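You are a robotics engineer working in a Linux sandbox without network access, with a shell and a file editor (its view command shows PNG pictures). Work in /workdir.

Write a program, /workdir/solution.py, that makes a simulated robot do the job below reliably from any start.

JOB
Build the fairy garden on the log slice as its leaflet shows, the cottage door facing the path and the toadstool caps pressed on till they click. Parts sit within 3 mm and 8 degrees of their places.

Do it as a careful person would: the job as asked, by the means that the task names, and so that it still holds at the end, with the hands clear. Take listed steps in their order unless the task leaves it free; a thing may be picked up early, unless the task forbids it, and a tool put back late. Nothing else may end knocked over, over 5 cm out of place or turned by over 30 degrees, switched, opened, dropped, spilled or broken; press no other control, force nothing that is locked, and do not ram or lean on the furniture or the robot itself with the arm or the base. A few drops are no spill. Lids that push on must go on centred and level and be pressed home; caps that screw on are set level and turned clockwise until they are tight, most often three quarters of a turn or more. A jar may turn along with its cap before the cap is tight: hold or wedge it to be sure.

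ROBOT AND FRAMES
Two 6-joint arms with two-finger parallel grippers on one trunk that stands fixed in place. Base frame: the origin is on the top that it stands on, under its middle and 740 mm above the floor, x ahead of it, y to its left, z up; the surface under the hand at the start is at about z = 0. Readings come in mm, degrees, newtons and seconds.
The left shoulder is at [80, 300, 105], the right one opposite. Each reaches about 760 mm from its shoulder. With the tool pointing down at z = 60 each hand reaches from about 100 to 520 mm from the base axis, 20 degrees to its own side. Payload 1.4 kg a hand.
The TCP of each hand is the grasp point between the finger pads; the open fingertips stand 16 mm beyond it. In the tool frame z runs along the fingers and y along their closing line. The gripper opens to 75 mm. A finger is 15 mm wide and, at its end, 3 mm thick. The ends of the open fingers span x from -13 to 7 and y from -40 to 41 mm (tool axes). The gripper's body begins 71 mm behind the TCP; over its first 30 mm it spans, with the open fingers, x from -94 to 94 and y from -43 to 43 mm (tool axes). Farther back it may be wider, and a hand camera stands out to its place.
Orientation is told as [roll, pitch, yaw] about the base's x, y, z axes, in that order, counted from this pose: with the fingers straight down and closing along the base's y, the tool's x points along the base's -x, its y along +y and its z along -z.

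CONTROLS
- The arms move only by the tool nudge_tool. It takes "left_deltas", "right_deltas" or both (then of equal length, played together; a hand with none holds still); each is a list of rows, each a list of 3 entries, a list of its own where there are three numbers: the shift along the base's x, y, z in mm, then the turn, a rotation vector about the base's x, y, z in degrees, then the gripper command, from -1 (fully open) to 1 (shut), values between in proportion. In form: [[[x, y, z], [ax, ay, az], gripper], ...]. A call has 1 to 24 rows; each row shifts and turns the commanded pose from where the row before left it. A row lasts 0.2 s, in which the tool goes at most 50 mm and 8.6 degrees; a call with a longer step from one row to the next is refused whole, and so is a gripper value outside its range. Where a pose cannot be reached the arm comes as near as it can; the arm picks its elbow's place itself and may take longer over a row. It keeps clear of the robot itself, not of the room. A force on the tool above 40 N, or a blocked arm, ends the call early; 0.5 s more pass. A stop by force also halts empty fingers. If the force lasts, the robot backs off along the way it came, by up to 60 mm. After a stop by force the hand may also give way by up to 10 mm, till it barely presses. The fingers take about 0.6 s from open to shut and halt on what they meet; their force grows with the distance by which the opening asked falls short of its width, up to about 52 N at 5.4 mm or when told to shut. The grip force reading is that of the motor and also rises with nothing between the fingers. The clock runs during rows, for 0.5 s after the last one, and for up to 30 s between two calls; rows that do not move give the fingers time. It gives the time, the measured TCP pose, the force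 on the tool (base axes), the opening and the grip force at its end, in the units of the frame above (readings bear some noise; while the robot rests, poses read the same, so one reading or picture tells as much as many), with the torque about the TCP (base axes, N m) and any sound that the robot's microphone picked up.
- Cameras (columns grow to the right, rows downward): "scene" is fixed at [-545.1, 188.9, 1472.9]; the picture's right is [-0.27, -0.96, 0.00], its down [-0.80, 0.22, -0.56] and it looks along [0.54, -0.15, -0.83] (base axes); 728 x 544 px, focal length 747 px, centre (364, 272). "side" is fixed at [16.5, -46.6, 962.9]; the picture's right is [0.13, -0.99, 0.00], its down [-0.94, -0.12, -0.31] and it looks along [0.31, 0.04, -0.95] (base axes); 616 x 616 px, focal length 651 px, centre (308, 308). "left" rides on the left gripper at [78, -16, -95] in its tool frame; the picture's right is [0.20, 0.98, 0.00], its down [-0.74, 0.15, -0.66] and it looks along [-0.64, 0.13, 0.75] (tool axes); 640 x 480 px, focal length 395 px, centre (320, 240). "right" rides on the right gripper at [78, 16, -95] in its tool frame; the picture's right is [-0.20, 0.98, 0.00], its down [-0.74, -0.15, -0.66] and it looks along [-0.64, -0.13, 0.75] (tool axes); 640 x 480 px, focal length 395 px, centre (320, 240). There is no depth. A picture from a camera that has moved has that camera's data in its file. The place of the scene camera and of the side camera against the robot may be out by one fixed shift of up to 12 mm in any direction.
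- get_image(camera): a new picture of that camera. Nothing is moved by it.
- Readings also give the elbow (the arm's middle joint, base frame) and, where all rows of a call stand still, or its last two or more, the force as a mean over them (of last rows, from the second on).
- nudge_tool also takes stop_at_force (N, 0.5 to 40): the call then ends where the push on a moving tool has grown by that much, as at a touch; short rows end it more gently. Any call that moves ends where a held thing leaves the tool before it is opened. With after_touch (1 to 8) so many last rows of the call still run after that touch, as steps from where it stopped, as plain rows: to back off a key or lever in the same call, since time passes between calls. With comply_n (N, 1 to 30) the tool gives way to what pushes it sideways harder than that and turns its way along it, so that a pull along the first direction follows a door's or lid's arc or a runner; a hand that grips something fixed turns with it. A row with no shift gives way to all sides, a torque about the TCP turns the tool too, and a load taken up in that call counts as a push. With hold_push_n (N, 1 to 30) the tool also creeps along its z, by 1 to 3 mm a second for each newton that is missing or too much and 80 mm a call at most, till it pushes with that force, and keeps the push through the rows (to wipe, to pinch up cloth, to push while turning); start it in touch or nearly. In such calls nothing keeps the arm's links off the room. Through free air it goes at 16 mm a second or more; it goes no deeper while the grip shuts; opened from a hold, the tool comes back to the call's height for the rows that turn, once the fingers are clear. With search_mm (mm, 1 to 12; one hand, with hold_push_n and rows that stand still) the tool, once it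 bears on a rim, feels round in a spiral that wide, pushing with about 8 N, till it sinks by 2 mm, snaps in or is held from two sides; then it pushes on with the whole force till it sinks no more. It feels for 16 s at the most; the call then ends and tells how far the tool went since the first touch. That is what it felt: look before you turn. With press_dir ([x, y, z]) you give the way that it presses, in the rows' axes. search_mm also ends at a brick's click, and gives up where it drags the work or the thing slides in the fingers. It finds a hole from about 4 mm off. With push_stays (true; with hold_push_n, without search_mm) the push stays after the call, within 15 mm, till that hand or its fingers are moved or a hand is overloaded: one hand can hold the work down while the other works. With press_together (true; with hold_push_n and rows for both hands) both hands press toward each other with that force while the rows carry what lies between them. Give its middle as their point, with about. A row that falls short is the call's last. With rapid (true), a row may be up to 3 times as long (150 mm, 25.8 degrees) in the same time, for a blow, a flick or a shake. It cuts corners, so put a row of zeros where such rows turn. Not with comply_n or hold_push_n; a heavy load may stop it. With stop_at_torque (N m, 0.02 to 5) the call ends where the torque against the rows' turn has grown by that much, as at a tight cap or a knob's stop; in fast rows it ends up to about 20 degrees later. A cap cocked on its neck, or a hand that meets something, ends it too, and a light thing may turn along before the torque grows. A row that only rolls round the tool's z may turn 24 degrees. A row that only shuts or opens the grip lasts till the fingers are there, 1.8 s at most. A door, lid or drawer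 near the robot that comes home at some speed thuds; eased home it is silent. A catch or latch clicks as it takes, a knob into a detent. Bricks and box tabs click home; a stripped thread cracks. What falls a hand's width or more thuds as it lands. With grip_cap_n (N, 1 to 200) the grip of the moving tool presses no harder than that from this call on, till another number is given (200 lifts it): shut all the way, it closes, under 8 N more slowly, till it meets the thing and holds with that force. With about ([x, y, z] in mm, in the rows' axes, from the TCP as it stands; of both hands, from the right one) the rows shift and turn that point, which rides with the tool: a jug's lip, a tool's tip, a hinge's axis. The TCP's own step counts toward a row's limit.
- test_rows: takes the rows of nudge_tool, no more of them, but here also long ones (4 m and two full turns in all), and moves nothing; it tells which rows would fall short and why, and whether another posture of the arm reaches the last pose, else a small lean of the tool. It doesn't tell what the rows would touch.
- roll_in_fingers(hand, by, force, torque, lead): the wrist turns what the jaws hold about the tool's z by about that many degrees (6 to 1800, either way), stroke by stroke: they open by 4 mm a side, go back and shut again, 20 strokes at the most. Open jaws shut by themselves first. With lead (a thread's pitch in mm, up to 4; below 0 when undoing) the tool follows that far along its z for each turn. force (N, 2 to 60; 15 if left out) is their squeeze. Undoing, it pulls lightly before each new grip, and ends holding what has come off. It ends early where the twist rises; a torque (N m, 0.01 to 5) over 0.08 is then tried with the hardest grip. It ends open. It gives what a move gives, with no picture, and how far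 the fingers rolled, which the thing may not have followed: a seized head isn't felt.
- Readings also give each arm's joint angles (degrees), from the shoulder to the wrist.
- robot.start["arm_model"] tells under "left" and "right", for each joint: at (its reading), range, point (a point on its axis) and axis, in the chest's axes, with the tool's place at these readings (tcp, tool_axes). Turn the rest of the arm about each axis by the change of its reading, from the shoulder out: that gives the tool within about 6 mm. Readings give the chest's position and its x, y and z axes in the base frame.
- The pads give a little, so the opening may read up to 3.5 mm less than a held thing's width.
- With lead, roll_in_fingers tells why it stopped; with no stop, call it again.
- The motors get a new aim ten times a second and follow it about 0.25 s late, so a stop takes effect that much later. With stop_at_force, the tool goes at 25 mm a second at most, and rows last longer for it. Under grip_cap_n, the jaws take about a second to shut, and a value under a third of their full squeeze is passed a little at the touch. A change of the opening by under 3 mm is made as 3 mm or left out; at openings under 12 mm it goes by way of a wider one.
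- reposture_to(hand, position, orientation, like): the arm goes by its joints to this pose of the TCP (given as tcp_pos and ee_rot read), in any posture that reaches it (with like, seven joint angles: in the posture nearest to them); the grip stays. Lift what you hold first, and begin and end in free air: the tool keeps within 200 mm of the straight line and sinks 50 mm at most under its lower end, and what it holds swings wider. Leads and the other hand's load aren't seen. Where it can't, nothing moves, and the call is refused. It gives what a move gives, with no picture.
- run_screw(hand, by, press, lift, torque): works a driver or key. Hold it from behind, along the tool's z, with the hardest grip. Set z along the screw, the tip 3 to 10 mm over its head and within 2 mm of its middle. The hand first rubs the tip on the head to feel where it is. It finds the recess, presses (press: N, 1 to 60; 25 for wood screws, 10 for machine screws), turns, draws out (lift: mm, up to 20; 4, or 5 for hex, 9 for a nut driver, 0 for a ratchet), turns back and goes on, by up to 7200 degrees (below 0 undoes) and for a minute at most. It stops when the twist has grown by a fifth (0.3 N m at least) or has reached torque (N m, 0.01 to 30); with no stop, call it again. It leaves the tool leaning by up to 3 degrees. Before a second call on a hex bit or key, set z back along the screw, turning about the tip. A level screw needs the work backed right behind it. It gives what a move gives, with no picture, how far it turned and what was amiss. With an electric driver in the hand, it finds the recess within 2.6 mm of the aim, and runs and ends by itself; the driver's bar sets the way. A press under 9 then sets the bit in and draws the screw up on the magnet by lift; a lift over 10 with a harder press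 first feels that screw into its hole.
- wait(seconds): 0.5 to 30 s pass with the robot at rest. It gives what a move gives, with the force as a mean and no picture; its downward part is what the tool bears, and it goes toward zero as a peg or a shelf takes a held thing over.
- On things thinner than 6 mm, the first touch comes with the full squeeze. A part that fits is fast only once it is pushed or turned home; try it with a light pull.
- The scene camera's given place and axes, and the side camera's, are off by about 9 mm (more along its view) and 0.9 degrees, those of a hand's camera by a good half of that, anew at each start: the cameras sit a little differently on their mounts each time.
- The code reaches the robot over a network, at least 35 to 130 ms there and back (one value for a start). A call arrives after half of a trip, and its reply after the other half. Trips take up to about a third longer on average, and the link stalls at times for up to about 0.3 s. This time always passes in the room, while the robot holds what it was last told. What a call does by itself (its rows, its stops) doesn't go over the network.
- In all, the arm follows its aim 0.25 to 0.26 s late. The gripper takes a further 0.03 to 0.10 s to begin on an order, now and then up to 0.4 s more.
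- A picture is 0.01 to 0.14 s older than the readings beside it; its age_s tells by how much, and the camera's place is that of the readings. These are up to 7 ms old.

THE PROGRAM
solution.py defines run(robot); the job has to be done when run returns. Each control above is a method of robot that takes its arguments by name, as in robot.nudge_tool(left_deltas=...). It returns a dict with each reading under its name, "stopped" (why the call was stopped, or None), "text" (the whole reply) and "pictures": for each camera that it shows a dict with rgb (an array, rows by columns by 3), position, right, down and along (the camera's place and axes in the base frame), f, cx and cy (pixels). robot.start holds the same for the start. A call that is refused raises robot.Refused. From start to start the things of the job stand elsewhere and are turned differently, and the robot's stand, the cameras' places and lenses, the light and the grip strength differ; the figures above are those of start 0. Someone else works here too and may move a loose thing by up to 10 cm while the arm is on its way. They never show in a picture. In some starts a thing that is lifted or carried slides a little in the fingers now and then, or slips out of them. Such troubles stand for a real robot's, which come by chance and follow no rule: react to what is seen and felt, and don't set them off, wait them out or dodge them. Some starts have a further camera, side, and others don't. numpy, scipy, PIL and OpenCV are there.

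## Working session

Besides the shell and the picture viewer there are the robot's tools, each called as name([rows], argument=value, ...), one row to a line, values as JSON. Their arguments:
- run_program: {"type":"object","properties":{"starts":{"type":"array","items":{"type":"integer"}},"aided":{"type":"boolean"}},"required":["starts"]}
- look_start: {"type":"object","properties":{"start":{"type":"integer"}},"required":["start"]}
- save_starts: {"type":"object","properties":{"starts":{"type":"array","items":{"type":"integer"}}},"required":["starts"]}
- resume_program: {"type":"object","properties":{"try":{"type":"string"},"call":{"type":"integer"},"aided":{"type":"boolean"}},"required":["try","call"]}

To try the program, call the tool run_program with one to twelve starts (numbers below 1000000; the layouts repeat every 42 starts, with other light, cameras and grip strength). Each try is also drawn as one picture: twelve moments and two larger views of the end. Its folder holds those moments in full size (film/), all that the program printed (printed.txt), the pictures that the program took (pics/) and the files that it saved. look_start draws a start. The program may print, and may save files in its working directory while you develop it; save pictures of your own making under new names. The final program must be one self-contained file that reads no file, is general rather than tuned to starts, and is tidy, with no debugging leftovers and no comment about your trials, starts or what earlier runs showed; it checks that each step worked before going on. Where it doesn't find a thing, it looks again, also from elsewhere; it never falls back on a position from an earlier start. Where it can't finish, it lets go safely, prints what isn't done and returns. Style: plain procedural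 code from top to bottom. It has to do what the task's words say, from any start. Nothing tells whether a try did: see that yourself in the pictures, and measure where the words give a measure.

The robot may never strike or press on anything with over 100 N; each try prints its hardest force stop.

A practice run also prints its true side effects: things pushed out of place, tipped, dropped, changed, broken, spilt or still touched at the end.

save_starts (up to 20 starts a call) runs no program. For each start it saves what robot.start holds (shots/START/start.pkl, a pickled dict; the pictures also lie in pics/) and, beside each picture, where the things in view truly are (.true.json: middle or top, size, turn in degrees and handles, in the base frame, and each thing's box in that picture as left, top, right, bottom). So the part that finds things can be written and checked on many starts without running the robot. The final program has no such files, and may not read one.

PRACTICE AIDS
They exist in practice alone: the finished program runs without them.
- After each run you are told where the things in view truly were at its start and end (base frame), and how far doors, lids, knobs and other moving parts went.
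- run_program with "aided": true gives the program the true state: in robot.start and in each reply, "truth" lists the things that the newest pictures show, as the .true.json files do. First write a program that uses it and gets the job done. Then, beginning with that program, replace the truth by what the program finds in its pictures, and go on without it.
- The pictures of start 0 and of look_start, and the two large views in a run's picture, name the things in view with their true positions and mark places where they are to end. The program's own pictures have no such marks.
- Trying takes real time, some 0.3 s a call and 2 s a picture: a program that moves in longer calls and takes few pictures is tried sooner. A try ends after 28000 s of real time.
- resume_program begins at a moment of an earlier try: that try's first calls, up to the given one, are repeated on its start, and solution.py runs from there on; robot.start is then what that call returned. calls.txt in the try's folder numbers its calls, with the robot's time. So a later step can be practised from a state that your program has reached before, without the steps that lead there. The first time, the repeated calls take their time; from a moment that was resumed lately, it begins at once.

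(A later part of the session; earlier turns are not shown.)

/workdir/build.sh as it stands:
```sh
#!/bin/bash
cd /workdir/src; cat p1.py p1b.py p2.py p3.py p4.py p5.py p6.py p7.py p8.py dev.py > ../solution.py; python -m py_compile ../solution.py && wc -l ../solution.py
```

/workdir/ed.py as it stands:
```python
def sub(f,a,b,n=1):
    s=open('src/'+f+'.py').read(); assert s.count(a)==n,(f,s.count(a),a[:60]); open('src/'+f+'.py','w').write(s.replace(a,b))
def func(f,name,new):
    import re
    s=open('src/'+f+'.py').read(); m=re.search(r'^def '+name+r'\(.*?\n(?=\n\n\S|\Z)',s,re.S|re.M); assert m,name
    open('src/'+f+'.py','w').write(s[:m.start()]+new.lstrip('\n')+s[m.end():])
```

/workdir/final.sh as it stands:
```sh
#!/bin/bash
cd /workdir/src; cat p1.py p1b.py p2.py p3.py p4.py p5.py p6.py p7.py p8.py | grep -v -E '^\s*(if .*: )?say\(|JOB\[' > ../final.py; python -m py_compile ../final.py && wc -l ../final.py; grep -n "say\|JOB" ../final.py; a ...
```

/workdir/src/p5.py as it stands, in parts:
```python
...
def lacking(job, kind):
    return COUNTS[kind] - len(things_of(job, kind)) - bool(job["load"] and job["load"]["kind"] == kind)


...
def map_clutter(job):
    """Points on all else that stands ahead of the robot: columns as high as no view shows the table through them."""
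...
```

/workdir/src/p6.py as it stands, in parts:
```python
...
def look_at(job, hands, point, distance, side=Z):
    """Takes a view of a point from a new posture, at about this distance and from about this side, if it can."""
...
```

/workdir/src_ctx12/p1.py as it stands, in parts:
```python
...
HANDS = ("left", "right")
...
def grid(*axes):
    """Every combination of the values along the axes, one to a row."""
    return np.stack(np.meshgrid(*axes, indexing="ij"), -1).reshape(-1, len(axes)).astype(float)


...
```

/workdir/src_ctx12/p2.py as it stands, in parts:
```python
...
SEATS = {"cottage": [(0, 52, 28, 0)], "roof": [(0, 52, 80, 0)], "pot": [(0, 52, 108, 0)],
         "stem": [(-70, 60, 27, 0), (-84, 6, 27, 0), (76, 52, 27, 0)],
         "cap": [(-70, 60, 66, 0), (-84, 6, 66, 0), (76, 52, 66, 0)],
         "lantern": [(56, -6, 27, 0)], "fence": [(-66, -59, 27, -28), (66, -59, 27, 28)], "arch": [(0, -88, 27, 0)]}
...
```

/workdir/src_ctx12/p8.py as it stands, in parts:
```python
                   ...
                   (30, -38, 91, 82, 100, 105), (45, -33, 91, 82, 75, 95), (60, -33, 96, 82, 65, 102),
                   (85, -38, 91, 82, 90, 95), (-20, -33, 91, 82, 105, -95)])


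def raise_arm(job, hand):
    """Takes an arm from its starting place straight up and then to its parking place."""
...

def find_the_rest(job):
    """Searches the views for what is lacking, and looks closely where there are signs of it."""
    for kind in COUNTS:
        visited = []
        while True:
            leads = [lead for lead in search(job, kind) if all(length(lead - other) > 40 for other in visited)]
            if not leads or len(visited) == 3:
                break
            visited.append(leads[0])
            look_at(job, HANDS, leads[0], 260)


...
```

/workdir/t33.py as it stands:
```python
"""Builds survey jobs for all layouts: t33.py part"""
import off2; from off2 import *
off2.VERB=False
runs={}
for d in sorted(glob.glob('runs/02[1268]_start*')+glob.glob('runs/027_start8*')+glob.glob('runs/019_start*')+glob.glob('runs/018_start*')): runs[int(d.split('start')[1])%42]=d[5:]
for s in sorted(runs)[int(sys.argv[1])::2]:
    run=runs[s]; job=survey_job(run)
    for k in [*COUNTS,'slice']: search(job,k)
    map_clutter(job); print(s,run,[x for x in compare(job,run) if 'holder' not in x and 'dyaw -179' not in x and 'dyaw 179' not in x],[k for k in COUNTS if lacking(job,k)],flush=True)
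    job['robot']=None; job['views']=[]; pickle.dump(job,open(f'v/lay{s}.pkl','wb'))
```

```bash
cd /workdir && cat > e8.py <<'EOF'
from ed import *
sub('p8','''(85, -38, 91, 82, 90, 95), (-20, -33, 91, 82, 105, -95)])
''','''(85, -38, 91, 82, 90, 95), (-20, -33, 91, 82, 105, -95)])
# The places beside the arms' feet, which those postures show least.
BLIND_SPOTS = grid([20], (-430, -160, 160, 430), [10])
''')
sub('p8','''    find_the_rest(job)
    map_clutter(job)
''','''    find_the_rest(job)
    if any(lacking(job, kind) for kind in SEATS):
        for spot in BLIND_SPOTS:
            look_at(job, HANDS, spot, 280)
        find_the_rest(job)
    map_clutter(job)
''')
EOF
python e8.py; (python t33.py 0 > a.log 2>&1 &) ; python t33.py 1 > b.log 2>&1; sleep 5; cat a.log b.log
```

```text
0 026_start840000 ['gauge 11.7 0.19 err 0.5/2.5'] []
2 026_start840002 ['gauge 5.3 0.26 err 0.6/1.0'] []
4 026_start420004 ['gauge 11.8 1.32 err 0.7/1.3'] []
6 026_start840006 ['gauge 3.3 0.02 err 0.4/0.7'] []
8 027_start840008 ['gauge 3.4 0.21 err 0.7/1.1'] []
10 027_start840010 ['gauge 6.8 -0.01 err 0.7/1.7'] []
12 026_start420012 ['gauge 12.8 -0.83 err 0.7/1.2'] []
14 027_start840014 ['gauge 2.5 0.58 err 0.4/1.1'] []
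16 027_start840016 ['gauge 10.7 1.28 err 0.9/1.3'] []
18 027_start840018 ['gauge 2.0 -0.14 err 0.6/1.3'] []
20 027_start840020 ['gauge 11.5 -0.58 err 0.4/1.0'] []
22 028_start840022 ['gauge 13.1 0.55 err 0.5/1.1'] []
24 028_start840024 ['gauge 7.7 0.72 err 0.4/1.8'] []
26 026_start700040 ['gauge 3.7 -0.19 err 0.8/1.8'] []
28 028_start840028 ['gauge 6.4 -0.38 err 0.6/1.3'] []
30 028_start840030 ['gauge 15.9 1.02 err 0.7/1.5'] []
32 028_start840032 ['gauge 3.2 0.34 err 0.5/1.5'] []
34 028_start840034 ['gauge 2.7 0.22 err 0.5/1.5'] []
36 019_start36 ['gauge 3.9 -0.87 err 0.8/1.7'] []
38 021_start38 ['gauge 6.2 -0.42 err 0.4/1.1'] []
1 026_start840001 ['gauge 6.9 0.46 err 0.5/0.9'] []
3 027_start840003 ['gauge 6.6 0.60 err 0.8/1.3'] []
5 026_start840005 ['gauge 7.3 -0.25 err 0.5/1.5'] []
7 026_start840007 ['gauge 5.6 -0.81 err 0.7/1.5'] []
9 027_start840009 ['gauge 9.8 0.93 err 0.5/0.9'] []
11 027_start840011 ['gauge 10.7 -0.54 err 0.4/0.9'] []
13 026_start840013 ['gauge 6.7 0.73 err 0.6/1.2'] []
15 026_start840015 ['gauge 6.9 0.01 err 0.6/1.4'] []
17 027_start840017 ['gauge 5.2 0.20 err 0.5/1.3'] []
19 027_start840019 ['gauge 6.4 0.29 err 0.7/1.7'] []
21 026_start420021 ['gauge 4.0 0.07 err 0.5/1.5'] []
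23 028_start840023 ['gauge 3.1 0.20 err 0.5/0.9'] []
25 028_start840025 ['gauge 6.8 0.71 err 0.6/1.1'] []
27 028_start840027 ['gauge 2.4 -0.20 err 0.4/1.4'] []
29 028_start840029 ['gauge 6.2 -0.32 err 0.5/1.3'] []
31 028_start840031 ['gauge 6.5 -0.47 err 0.8/1.1'] []
33 028_start840033 ['gauge 7.2 0.74 err 0.7/1.6'] []
35 022_start420035 ['gauge 7.2 1.55 err 0.9/1.8', 'MISS toadstool cap [15.0, 417.0, 10.0]'] ['cap']
37 021_start37 ['gauge 5.5 -0.58 err 0.8/1.4'] []
39 021_start39 ['gauge 8.7 0.39 err 0.7/1.5'] []
41 021_start83 ['gauge 1.6 0.50 err 0.4/0.8', 'MISS toadstool stem [-65.0, -55.0, 24.0]'] ['stem']
```

```bash
cd /workdir && cat src/p7.py
```

```text
# ---------------------------------------------------------------- handling

# How deep each kind goes into its seat, and the thing that the seat is measured from.
ENTRIES = {"cottage": (10, "slice"), "roof": (8, "cottage"), "pot": (10, "roof"), "stem": (11, "slice"),
           "cap": (8, "slice"), "lantern": (11, "slice"), "fence": (11, "slice"), "arch": (11, "slice")}
# Where to feel for a seat, in mm along and across the line of sight.
TRIES = ((0, 0), (0, 0), (1.4, 0), (-1.4, 0), (0, 1.2), (0, -1.2))
# After so many setbacks with a load, it is set down and gripped anew.
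MOST_SETBACKS = 3
# Degrees that the joints give to a N m.
JOINT_GIVE = np.array([0.72, 0.72, 0.72, 5.7, 5.7, 5.7])


def observe(job, view, thing, trusted=False):
    """The pose at which a view shows a thing at rest.

    If the thing is hidden, or trusted and merely hard to make out, the things round it stand in for it."""
    fit = sight(job, view, thing)
    say("observe", thing["kind"], fit["quality"], fit["edges"], fit["share"], fit["count"], fit.get("change"))
    if borne_out(fit):
        add_sighting(job, view, thing, fit)
        return view["camera"] @ fit["pose"]
    if fit["share"] * fit["count"] > 12 and not trusted:
        raise Setback(f"the {thing['kind']} isn't where it was")
    seen = []
    for other in job["things"]:
        if 0 < length(middle_of(other) - middle_of(thing)) < 150 and view_worth(view, other["kind"], other["pose"]):
            fit = sight(job, view, other)
            if borne_out(fit):
                add_sighting(job, view, other, fit)
                seen.append((other, fit))
    shifts = [fit["count"] * (middle_of({**other, "pose": view["camera"] @ fit["pose"]}) - middle_of(other))
              for other, fit in seen]
    say("stand-ins", [(other["kind"], fit["count"], round(fit["quality"], 2), (s / fit["count"]).round(1).tolist()) for (other, fit), s in zip(seen, shifts)])
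    return shifted(sum(shifts, np.zeros(3)) / (20 + sum(fit["count"] for _, fit in seen))) @ thing["pose"]


def follow_load(view, shape, pose, others, tool):
    """Finds the load's pose in a view by its edges. It may have slid or swung far, if the colours say so too."""
    def refit(spread, reach, bonus, turn=0, down=0, nearer=0):
        start = tool @ frame(turn * Y, (0.6 * (down + nearer), 0, 0.8 * (down - nearer))) @ inverse(tool) @ pose
        covariance = np.diag(spread * np.array([0.2, 1, 0.2, 1, 0.2, 1])) ** 2
        fit = fit_edges(view, shape, start, others, tool, covariance, start, reach)
        return {**fit, "mark": fit["edges"] + bonus}

    fits = [refit(0.001, 2, 0.05), refit(1, 3.5, 0), refit(1.5, 8, -0.02)]
    fits += [refit(1.5, 5, -0.03, nearer=nearer) for nearer in (-4, 4)]
    best = max(fits, key=lambda fit: fit["mark"])
    say("follow", np.array([fit["edges"] for fit in fits]))
    if max(fit["edges"] for fit in fits) > 0.6:
        return best
    fits = [best] + [refit(4, 8, -0.12, turn, down) for turn, down in grid((-14, 0, 14), (-4, 0, 4, 8))]
    return max(fits, key=lambda fit: fit["mark"] + colours_agree(view, shape, fit["pose"], others)[0])


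def is_cocked(view, fit, others, tool):
    """Whether the edges of a cap in the fingers fit clearly better with it tipped toward one of them."""
    pivot, covariance = tool @ shifted(9 * Z), np.diag([4.0, 4, 1, 4, 1, 4]) ** 2
    starts = pivot @ turned(X, (-20, 20)) @ inverse(pivot) @ fit["pose"]
    tipped = [fit_edges(view, SHAPES["cap"], start, others, pivot, covariance, start, 8) for start in starts]
    return any(other["edges"] > fit["edges"] + 0.15 and abs(other["pose"][:3, 2] @ tool[:3, 1]) > 0.2
               for other in tipped)


def look_with_load(job):
    """A view from the hand with the load, in which the load's pose in the fingers is measured anew."""
    load = job["load"]
    hand, kind = load["hand"], load["kind"]
    view = take_view(job, hand)
    view["bins"] = colour_bins(view["smooth"], job["greys"][hand])
    tool = inverse(true_mount(hand, job["errors"][hand]))
    others = scene_for(job, view, {"kind": kind, "pose": tool_now(job, hand) @ load["pose"]})
    others.append((solid(finger_pieces(view["opening"], 62)), tool))
    fit = follow_load(view, SHAPES[kind], tool @ load["pose"], others, tool)
    say("load", kind, fit["edges"], fit["count"], twist(inverse(tool) @ fit["pose"] @ inverse(load["pose"])), view["opening"])
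    load["pose"] = inverse(tool) @ fit["pose"]
    if kind == "cap" and is_cocked(view, fit, others, tool):
        say("COCKED")
        load["setbacks"] = MOST_SETBACKS
    return hide_robot(job, view)


def rise(job, hand):
    """Lifts the tool straight up to hovering height, or as far as the arm reaches."""
    tools = shifted(np.outer(np.linspace(0, HOVER, 8), Z)) @ tool_now(job, hand)
    able = np.cumprod(joint_room(joints_for(hand, tools, job["errors"][hand])) > 0.5).sum()
    move_tool(job, hand, tools[max(able - 1, 0)])


def pick_up(job, thing, grasp):
    """Comes down round a thing, guided by the camera, grips it and lifts it."""
    hand, kind, width, opening = grasp["hand"], thing["kind"], grasp["width"], grasp["opening"]
    hold = inverse(thing["pose"]) @ grasp["tool"]
    set_opening(job, hand, opening)
    travel(job, hand, joints_for(hand, shifted(HOVER * Z) @ grasp["tool"], job["errors"][hand]))
    for height in (12, 0):
        pose = observe(job, look(job, hand), thing)
        move_tool(job, hand, shifted(height * Z) @ pose @ hold)
    for _ in range(3):
        if 2.5 < length((pose @ hold - tool_now(job, hand))[:3, 3]) < 10:
            say("again", (pose @ hold - tool_now(job, hand))[:3, 3])
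            move_tool(job, hand, pose @ hold)
    held = inverse(tool_now(job, hand)) @ pose @ hold @ inverse(grasp["hold"])
    set_opening(job, hand, 0)
    say("gripped", kind, width, opening_now(job, hand), twist(held @ grasp["hold"]))
    if not width - 4.5 < opening_now(job, hand) < width + 3:
        set_opening(job, hand, opening)
        raise Setback(f"the fingers didn't shut on the {kind} as they should")
    forget(job, thing)
    job["load"] = {"hand": hand, "kind": kind, "opening": opening, "setbacks": 0,
                   "pose": shifted(-carry(held, [SHAPES[kind]["middle"]])[0] * Y) @ held}
    rise(job, hand)
    look_with_load(job)


def shove(job, thing):
    """Pushes a thing over the table with the shut fingers, and finds it again."""
    hand, tool, stroke = plan_shove(job, thing)
    say("shove", hand, twist(tool), stroke)
    set_opening(job, hand, 0)
    travel(job, hand, joints_for(hand, shifted(HOVER * Z) @ tool, job["errors"][hand]))
    for height in (12, 0):
        shift = (observe(job, look(job, hand), thing) - thing["pose"])[:3, 3]
        move_tool(job, hand, shifted(shift + height * Z) @ tool)
    move_tool(job, hand, shifted(shift + stroke) @ tool)
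    job["focus"] = middle_of(thing) + 0.8 * stroke
    forget(job, thing)
    move_tool(job, hand, shifted(shift + 0.9 * stroke + 6 * Z) @ tool)
    rise(job, hand)


def handiest(job, poses):
    """The best tool pose that gives the load one of these poses, after its cost."""
    load = job["load"]
    hand, tools = load["hand"], poses @ inverse(load["pose"])
    return best_tool(job, hand, tools, load["opening"], opening_now(job, hand), obstacles_for(job), 2)


def hover_over(job, poses):
    """Carries the load to a place above the handiest of these poses, and gives that pose."""
    load = job["load"]
    cost, tool = handiest(job, poses)
    if cost == np.inf:
        load["setbacks"] += 2
        raise Setback(f"the {load['kind']} can't be put there as it is held")
    job["focus"] = (tool @ load["pose"])[:3, 3]
    travel(job, load["hand"], joints_for(load["hand"], shifted(HOVER * Z) @ tool, job["errors"][load["hand"]]))
    return tool @ load["pose"]


def move_load(job, pose):
    move_tool(job, job["load"]["hand"], pose @ inverse(job["load"]["pose"]))


def load_misses(job, pose):
    """How far the corners of the load's foot are from where this pose has them."""
    corners = SHAPES[job["load"]["kind"]]["corners"]
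    foot = corners[corners[:, 2] < 0.5]
    return carry(tool_now(job, job["load"]["hand"]) @ job["load"]["pose"], foot) - carry(pose, foot)


def let_go(job, pose):
    """Opens the fingers, leaves the load at this pose and checks that it has stayed there."""
    load, job["load"], job["views"] = job["load"], None, []
    thing = add_thing(job, load["kind"], pose, 1.5)
    set_opening(job, load["hand"], load["opening"])
    rise(job, load["hand"])
    observe(job, look(job, load["hand"]), thing)


def put_down(job, poses):
    """Sets the load down on the table, in the handiest of these poses."""
    pose = hover_over(job, poses)
    look_with_load(job)
    move_load(job, shifted(6 * Z) @ pose)
    move_load(job, shifted(-1.5 * Z) @ pose)
    let_go(job, pose)


def press(job, most, clicks):
    """Pushes the load straight down, ever harder, till it clicks or with this many newtons, and lets off again.

    The arm is soft, so each joint is aimed as far on as it gives way to such a push."""
    hand = job["load"]["hand"]
    joints = joints_now(job, hand)
    links = link_poses(hand, joints)
    axes = (links[:, :3, :3] @ JOINT_AXES[hand][..., None])[..., 0]
    levers = (read_tool(hand, joints) @ job["load"]["pose"])[:3, 3] - links[:, :3, 3]
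    give = (JOINT_GIVE + job["errors"][hand][SAG]) * (np.cross(axes, levers) @ -Z) / 1000
    steps, done = steps_through(hand, joints + np.outer(np.arange(0, 48.1, 1.5), give)), 0
    while done < most / 1.5 and job["clicks"] == clicks and length(job["reply"][hand + "_contact_force"]) < 33:
        nudge(job, hand, steps[done:done + 4])
        done += 4
        say("press", 1.5 * done, job["reply"][hand + "_contact_force"])
    if done:
        nudge(job, hand, -steps[:done][::-1].reshape(-1, 2, 6).sum(1))


def insert(job, goal, base):
    """Lines the load up over its seat in the base by the camera, lowers it in and presses it home.

    Gives its pose there."""
    hand, kind, clicks = job["load"]["hand"], job["load"]["kind"], job["clicks"]
    depth = ENTRIES[kind][0]
    seat = inverse(base["pose"]) @ hover_over(job, turns_of(kind, goal))
    for tries, (along, across) in enumerate(TRIES):
        for number in range(6):
            view = look_with_load(job)
            if job["load"]["setbacks"] >= MOST_SETBACKS:
                raise Setback(f"the {kind} sits askew in the fingers")
            goal = observe(job, view, base, tries + number > 0) @ seat
            way = unit((goal - view["camera"])[:3, 3] * (1, 1, 0))
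            goal = shifted(along * way + across * np.cross(Z, way)) @ goal
            misses = load_misses(job, shifted((depth + 4) * Z) @ goal)
            say("line up", misses.mean(0), length(misses * (1, 1, 0.3)).max())
            if length(misses * (1, 1, 0.3)).max() < 0.6 + 0.15 * number:
                break
            move_load(job, shifted((depth + 4) * Z) @ goal)
        move_load(job, goal)
        say("lowered", load_misses(job, goal).mean(0), job["reply"][hand + "_contact_force"])
        press(job, 6, clicks)
        say("pressed", load_misses(job, goal).mean(0), job["reply"][hand + "_contact_force"])
        height = load_misses(job, goal)[:, 2].mean()
        if kind == "cap" and -2 < height < depth / 2:
            press(job, 48, clicks)
        if kind == "cap" and job["clicks"] > clicks:
            return base["pose"] @ seat
        if kind != "cap" and height < depth / 2:
            goal = observe(job, look_with_load(job), base, True) @ seat
            say("seated", kind, load_misses(job, goal).mean(0), load_misses(job, goal)[:, 2].max())
            if load_misses(job, goal)[:, 2].max() < 3:
                return base["pose"] @ seat
        move_tool(job, hand, shifted((depth + 6) * Z) @ tool_now(job, hand))
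    raise Setback(f"the {kind} didn't go into its seat")
```

```bash
cd /workdir && tail -2 a.log; grep -n "found\|plan \|SETBACK\|confirm stem" runs/029_start840041/say.txt | cut -c1-420 | head -40; cat st.py; grep -c . runs/029_start840012/say.txt; grep -n "SETBACK\|plan \|======" runs/029_start840012/say.txt | cut -c1-200 | head -70
```

```text
36 019_start36 ['gauge 3.9 -0.87 err 0.8/1.7'] []
38 021_start38 ['gauge 6.2 -0.42 err 0.4/1.1'] []
32:78 118s confirm stem [242.77, 98.96, 23.5] 0.6 [0.57, 0.66, 0.6, 0.65, 0.68, 0.51, 0.67, 0.63]
34:78 118s confirm stem [117.49, -60.88, 23.5] 0.49 [0.43, 0.54, 0.33, 0.59, 0.57, 0.59]
36:78 118s confirm stem [-65.2, -53.33, 23.5] 0.45 [0.52]
38:78 118s confirm stem [-2.64, -311.61, 23.5] 0.03 [0.04]
40:78 118s confirm stem [-140.0, 679.14, 8.0] 0.09 [0.11]
58:78 118s confirm stem [-63.53, -53.58, 23.5] 0.44 [0.51]
60:78 118s confirm stem [-18.95, -296.43, 8.0] 0.08 [0.09]
62:78 118s confirm stem [-129.19, 672.36, 23.5] 0.03 [0.03]
67:85 159s confirm stem [-62.37, -54.22, 23.5] 0.56 [0.69, 0.51]
68:85 159s found [('slice', [325.0, -127.0, 26.0]), ('fence holder', [569.0, -240.0, 10.0]), ('peg holder', [100.0, 33.0, 10.0]), ('cottage', [487.0, -359.0, 30.0]), ('roof', [392.0, -326.0, 19.0]), ('fence', [532.0, -263.0, 32.0]), ('fence', [569.0, -240.0, 32.0]), ('arch', [607.0, -217.0, 49.0]), ('stem', [246.0, 98.0, 24.0]), ('stem', [119.0, -62.0, 24.0]), ('cap', [146.0, 267.0, 10.0]), ('cap', [130.0, 111.0, 10.
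72:85 159s plan [487.41, -359.25, 30.05] right 0.48 50 12.0 [0.0, 0.0, 0.0] True
107:138 226s plan [392.3, -325.77, 19.2] right 0.37 54.6 9.0 [0.0, 0.0, 0.0] True
145:190 273s plan [187.65, 41.48, 17.05] right 0.49 16.5 15.0 [0.0, 0.0, 0.0] True
171:229 309s plan [120.2, -62.01, 23.5] right 0.76 16 -3.0 [0.0, 0.0, 0.0] True
201:272 351s plan [246.01, 97.05, 23.5] right 0.27 16 12.0 [0.0, 0.0, 0.0] True
227:312 394s plan [-60.8, -55.14, 23.5] right 1.47 16 -12.0 [0.0, 0.0, 0.0] True
265:364 452s plan [273.62, 157.86, 9.5] right 0.57 32 15.0 [0.0, 0.0, 0.0] True
299:414 500s plan [130.16, 109.09, 9.5] right 0.56 32 6.0 [0.0, 0.0, 0.0] True
333:463 548s plan [145.59, 264.74, 9.5] left 3.13 32 -18.0 [0.0, 0.0, 0.0] True
372:516 597s plan [42.31, 91.4, 49.25] right 0.51 15.5 12.0 [0.0, 0.0, 0.0] True
403:562 647s plan [533.56, -263.73, 32.25] right 0.62 52 15.0 [0.0, 0.0, 0.0] True
441:611 689s plan [570.28, -240.37, 32.25] right 2.02 6.8 27.0 [0.0, 0.0, 0.0] True
475:657 742s plan [608.41, -217.46, 49.5] right 1.19 52 30.0 [0.0, 0.0, 0.0] False
512:707 784s plan [533.73, -264.44, 49.5] right 1.21 52 12.0 [0.0, 0.0, 0.0] True
"""Summary of the tries of a run: st.py 015"""
import sys,glob,re
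for d in sorted(glob.glob(f'runs/{sys.argv[1]}_start*'),key=lambda d:int(d.split('start')[1])):
    L=open(d+'/say.txt').read().split('\n'); n=lambda w:sum(w in l for l in L)
    print(d[5:],L[-2],'| lowered',n(' lowered'),'seated',n(' seated'),'lineups',n('line up'),'relays',sum(' plan ' in l and l.endswith('False') for l in L),'veto',n(' veto'),'heard',[l.split(' ',2)[0]+l.split(':')[1] for l in L if ' heard' in l and 'snap' not in l])
    for l in L:
        if 'SETBACK' in l or 'Error' in l: print('     ',l[:170])
580
1:4 10s ====== cottage (0, 52, 28, 0)
52:79 122s ====== cottage (0, 52, 28, 0)
57:86 161s ====== cottage (0, 52, 28, 0)
58:86 161s plan [3.57, -162.17, 30.05] right 0.75 44 9.0 [0.0, 0.0, 0.0] True
65:104 179s ====== cottage (0, 52, 28, 0)
95:135 207s ====== roof (0, 52, 80, 0)
102:149 228s ====== roof (0, 52, 80, 0)
103:149 228s plan [213.28, -275.65, 19.2] right 0.53 54.6 12.0 [0.0, 0.0, 0.0] True
111:167 251s ====== roof (0, 52, 80, 0)
133:191 273s ====== pot (0, 52, 108, 0)
134:191 273s plan [358.17, 212.76, 17.05] left 0.65 16.5 18.0 [0.0, 0.0, 0.0] True
142:209 294s ====== pot (0, 52, 108, 0)
164:232 316s ====== stem (-70, 60, 27, 0)
165:232 316s plan [330.59, 110.15, 23.5] left 0.64 16 12.0 [0.0, 0.0, 0.0] True
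172:250 338s ====== stem (-70, 60, 27, 0)
194:276 364s ====== stem (-84, 6, 27, 0)
195:276 364s plan [55.11, 137.53, 23.5] left 0.98 16 21.0 [0.0, 0.0, 0.0] True
203:293 383s SETBACK the left arm would meet the robot itself
204:295 386s ====== stem (-84, 6, 27, 0)
205:295 386s plan [55.31, 137.14, 23.5] left 1.19 16 21.0 [0.0, 0.0, 0.0] True
212:313 409s ====== stem (-84, 6, 27, 0)
234:340 436s ====== stem (76, 52, 27, 0)
235:340 436s plan [109.13, 265.91, 23.5] left 5.78 15 -9.0 [0.0, 0.0, 0.0] True
237:343 443s SETBACK the left arm would meet the robot itself
238:345 445s ====== stem (76, 52, 27, 0)
239:345 445s plan [109.13, 265.91, 23.5] left 9.38 16 -5.56 [22.0, 0.0, 0.0] True
241:348 455s SETBACK the left arm would meet the robot itself
242:350 457s ====== stem (76, 52, 27, 0)
243:350 457s plan [109.13, 265.91, 23.5] right 10.28 15 -5.56 [22.0, 0.0, 0.0] True
246:356 475s SETBACK the right arm would meet the robot itself
247:356 475s ====== stem (76, 52, 27, 0)
248:356 475s plan [109.13, 265.91, 23.5] right 11.93 15 -16.65 [22.0, 0.0, 0.0] True
251:364 497s SETBACK a move of the right hand ended early: out of reach
264:380 526s ====== stem (76, 52, 27, 0)
265:380 526s plan [108.34, 265.57, 23.5] right 14.5 15 38.35 [-22.0, 0.0, 0.0] True
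269:387 548s SETBACK the right arm would meet the robot itself
270:389 551s ====== stem (76, 52, 27, 0)
271:389 551s plan [108.28, 265.29, 23.5] left 15.33 15 -35.24 [11.0, 0.0, 0.0] True
276:398 577s SETBACK the left arm would meet the robot itself
278:399 577s ====== stem (76, 52, 27, 0)
279:399 577s plan [107.65, 265.75, 23.5] right 19.17 15 -22.16 [22.0, 0.0, 0.0] True
286:415 610s SETBACK the right arm would meet the robot itself
288:416 610s ====== stem (76, 52, 27, 0)
314:446 642s ====== cap (-70, 60, 66, 0)
315:446 642s plan [347.05, 167.45, 9.5] right 1.51 32 24.0 [0.0, 0.0, 0.0] True
318:453 655s SETBACK the cap isn't where it was
335:472 690s ====== cap (-70, 60, 66, 0)
336:472 690s plan [285.81, 130.38, 9.5] left 1.77 32 21.0 [0.0, 0.0, 0.0] True
343:488 711s ====== cap (-70, 60, 66, 0)
377:529 749s ====== cap (-84, 6, 66, 0)
378:529 749s plan [292.02, 323.27, 9.5] left 1.86 32 27.0 [0.0, 0.0, 0.0] True
385:547 770s ====== cap (-84, 6, 66, 0)
410:576 800s ====== cap (76, 52, 66, 0)
411:576 800s plan [427.82, 177.39, 9.5] left 0.97 32 12.0 [0.0, 0.0, 0.0] True
419:594 818s ====== cap (76, 52, 66, 0)
445:623 845s ====== lantern (56, -6, 27, 0)
446:623 845s plan [225.67, 294.06, 49.25] left 1.53 15.5 21.0 [0.0, 0.0, 0.0] True
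453:639 863s ====== lantern (56, -6, 27, 0)
479:669 889s ====== fence (-66, -59, 27, -28)
480:669 889s plan [399.61, -276.38, 32.25] right 1.28 6.8 12.0 [0.0, 0.0, 0.0] True
488:689 916s ====== fence (-66, -59, 27, -28)
510:713 938s ====== fence (66, -59, 27, 28)
511:713 938s plan [443.25, -275.55, 32.25] right 2.81 6.8 21.0 [0.0, 0.0, 0.0] True
518:731 956s ====== fence (66, -59, 27, 28)
536:752 976s ====== arch (0, -88, 27, 0)
537:752 976s plan [487.61, -274.23, 49.5] right 2.27 52 12.0 [0.0, 0.0, 0.0] True
544:770 995s ====== arch (0, -88, 27, 0)
```

```bash
cd /workdir && tail -1 a.log; ./build.sh; ./final.sh
```

```text
40 021_start40 ['gauge 3.6 0.04 err 0.8/1.3'] []
1995 ../solution.py
1914 ../final.py
1480:    """Finds the load's pose in a view by its edges. It may have slid or swung far, if the colours say so too."""
../final.py:600: 121
../final.py:1019: 122
../final.py:1115: 122
../final.py:1161: 122
../final.py:1849: 125
```

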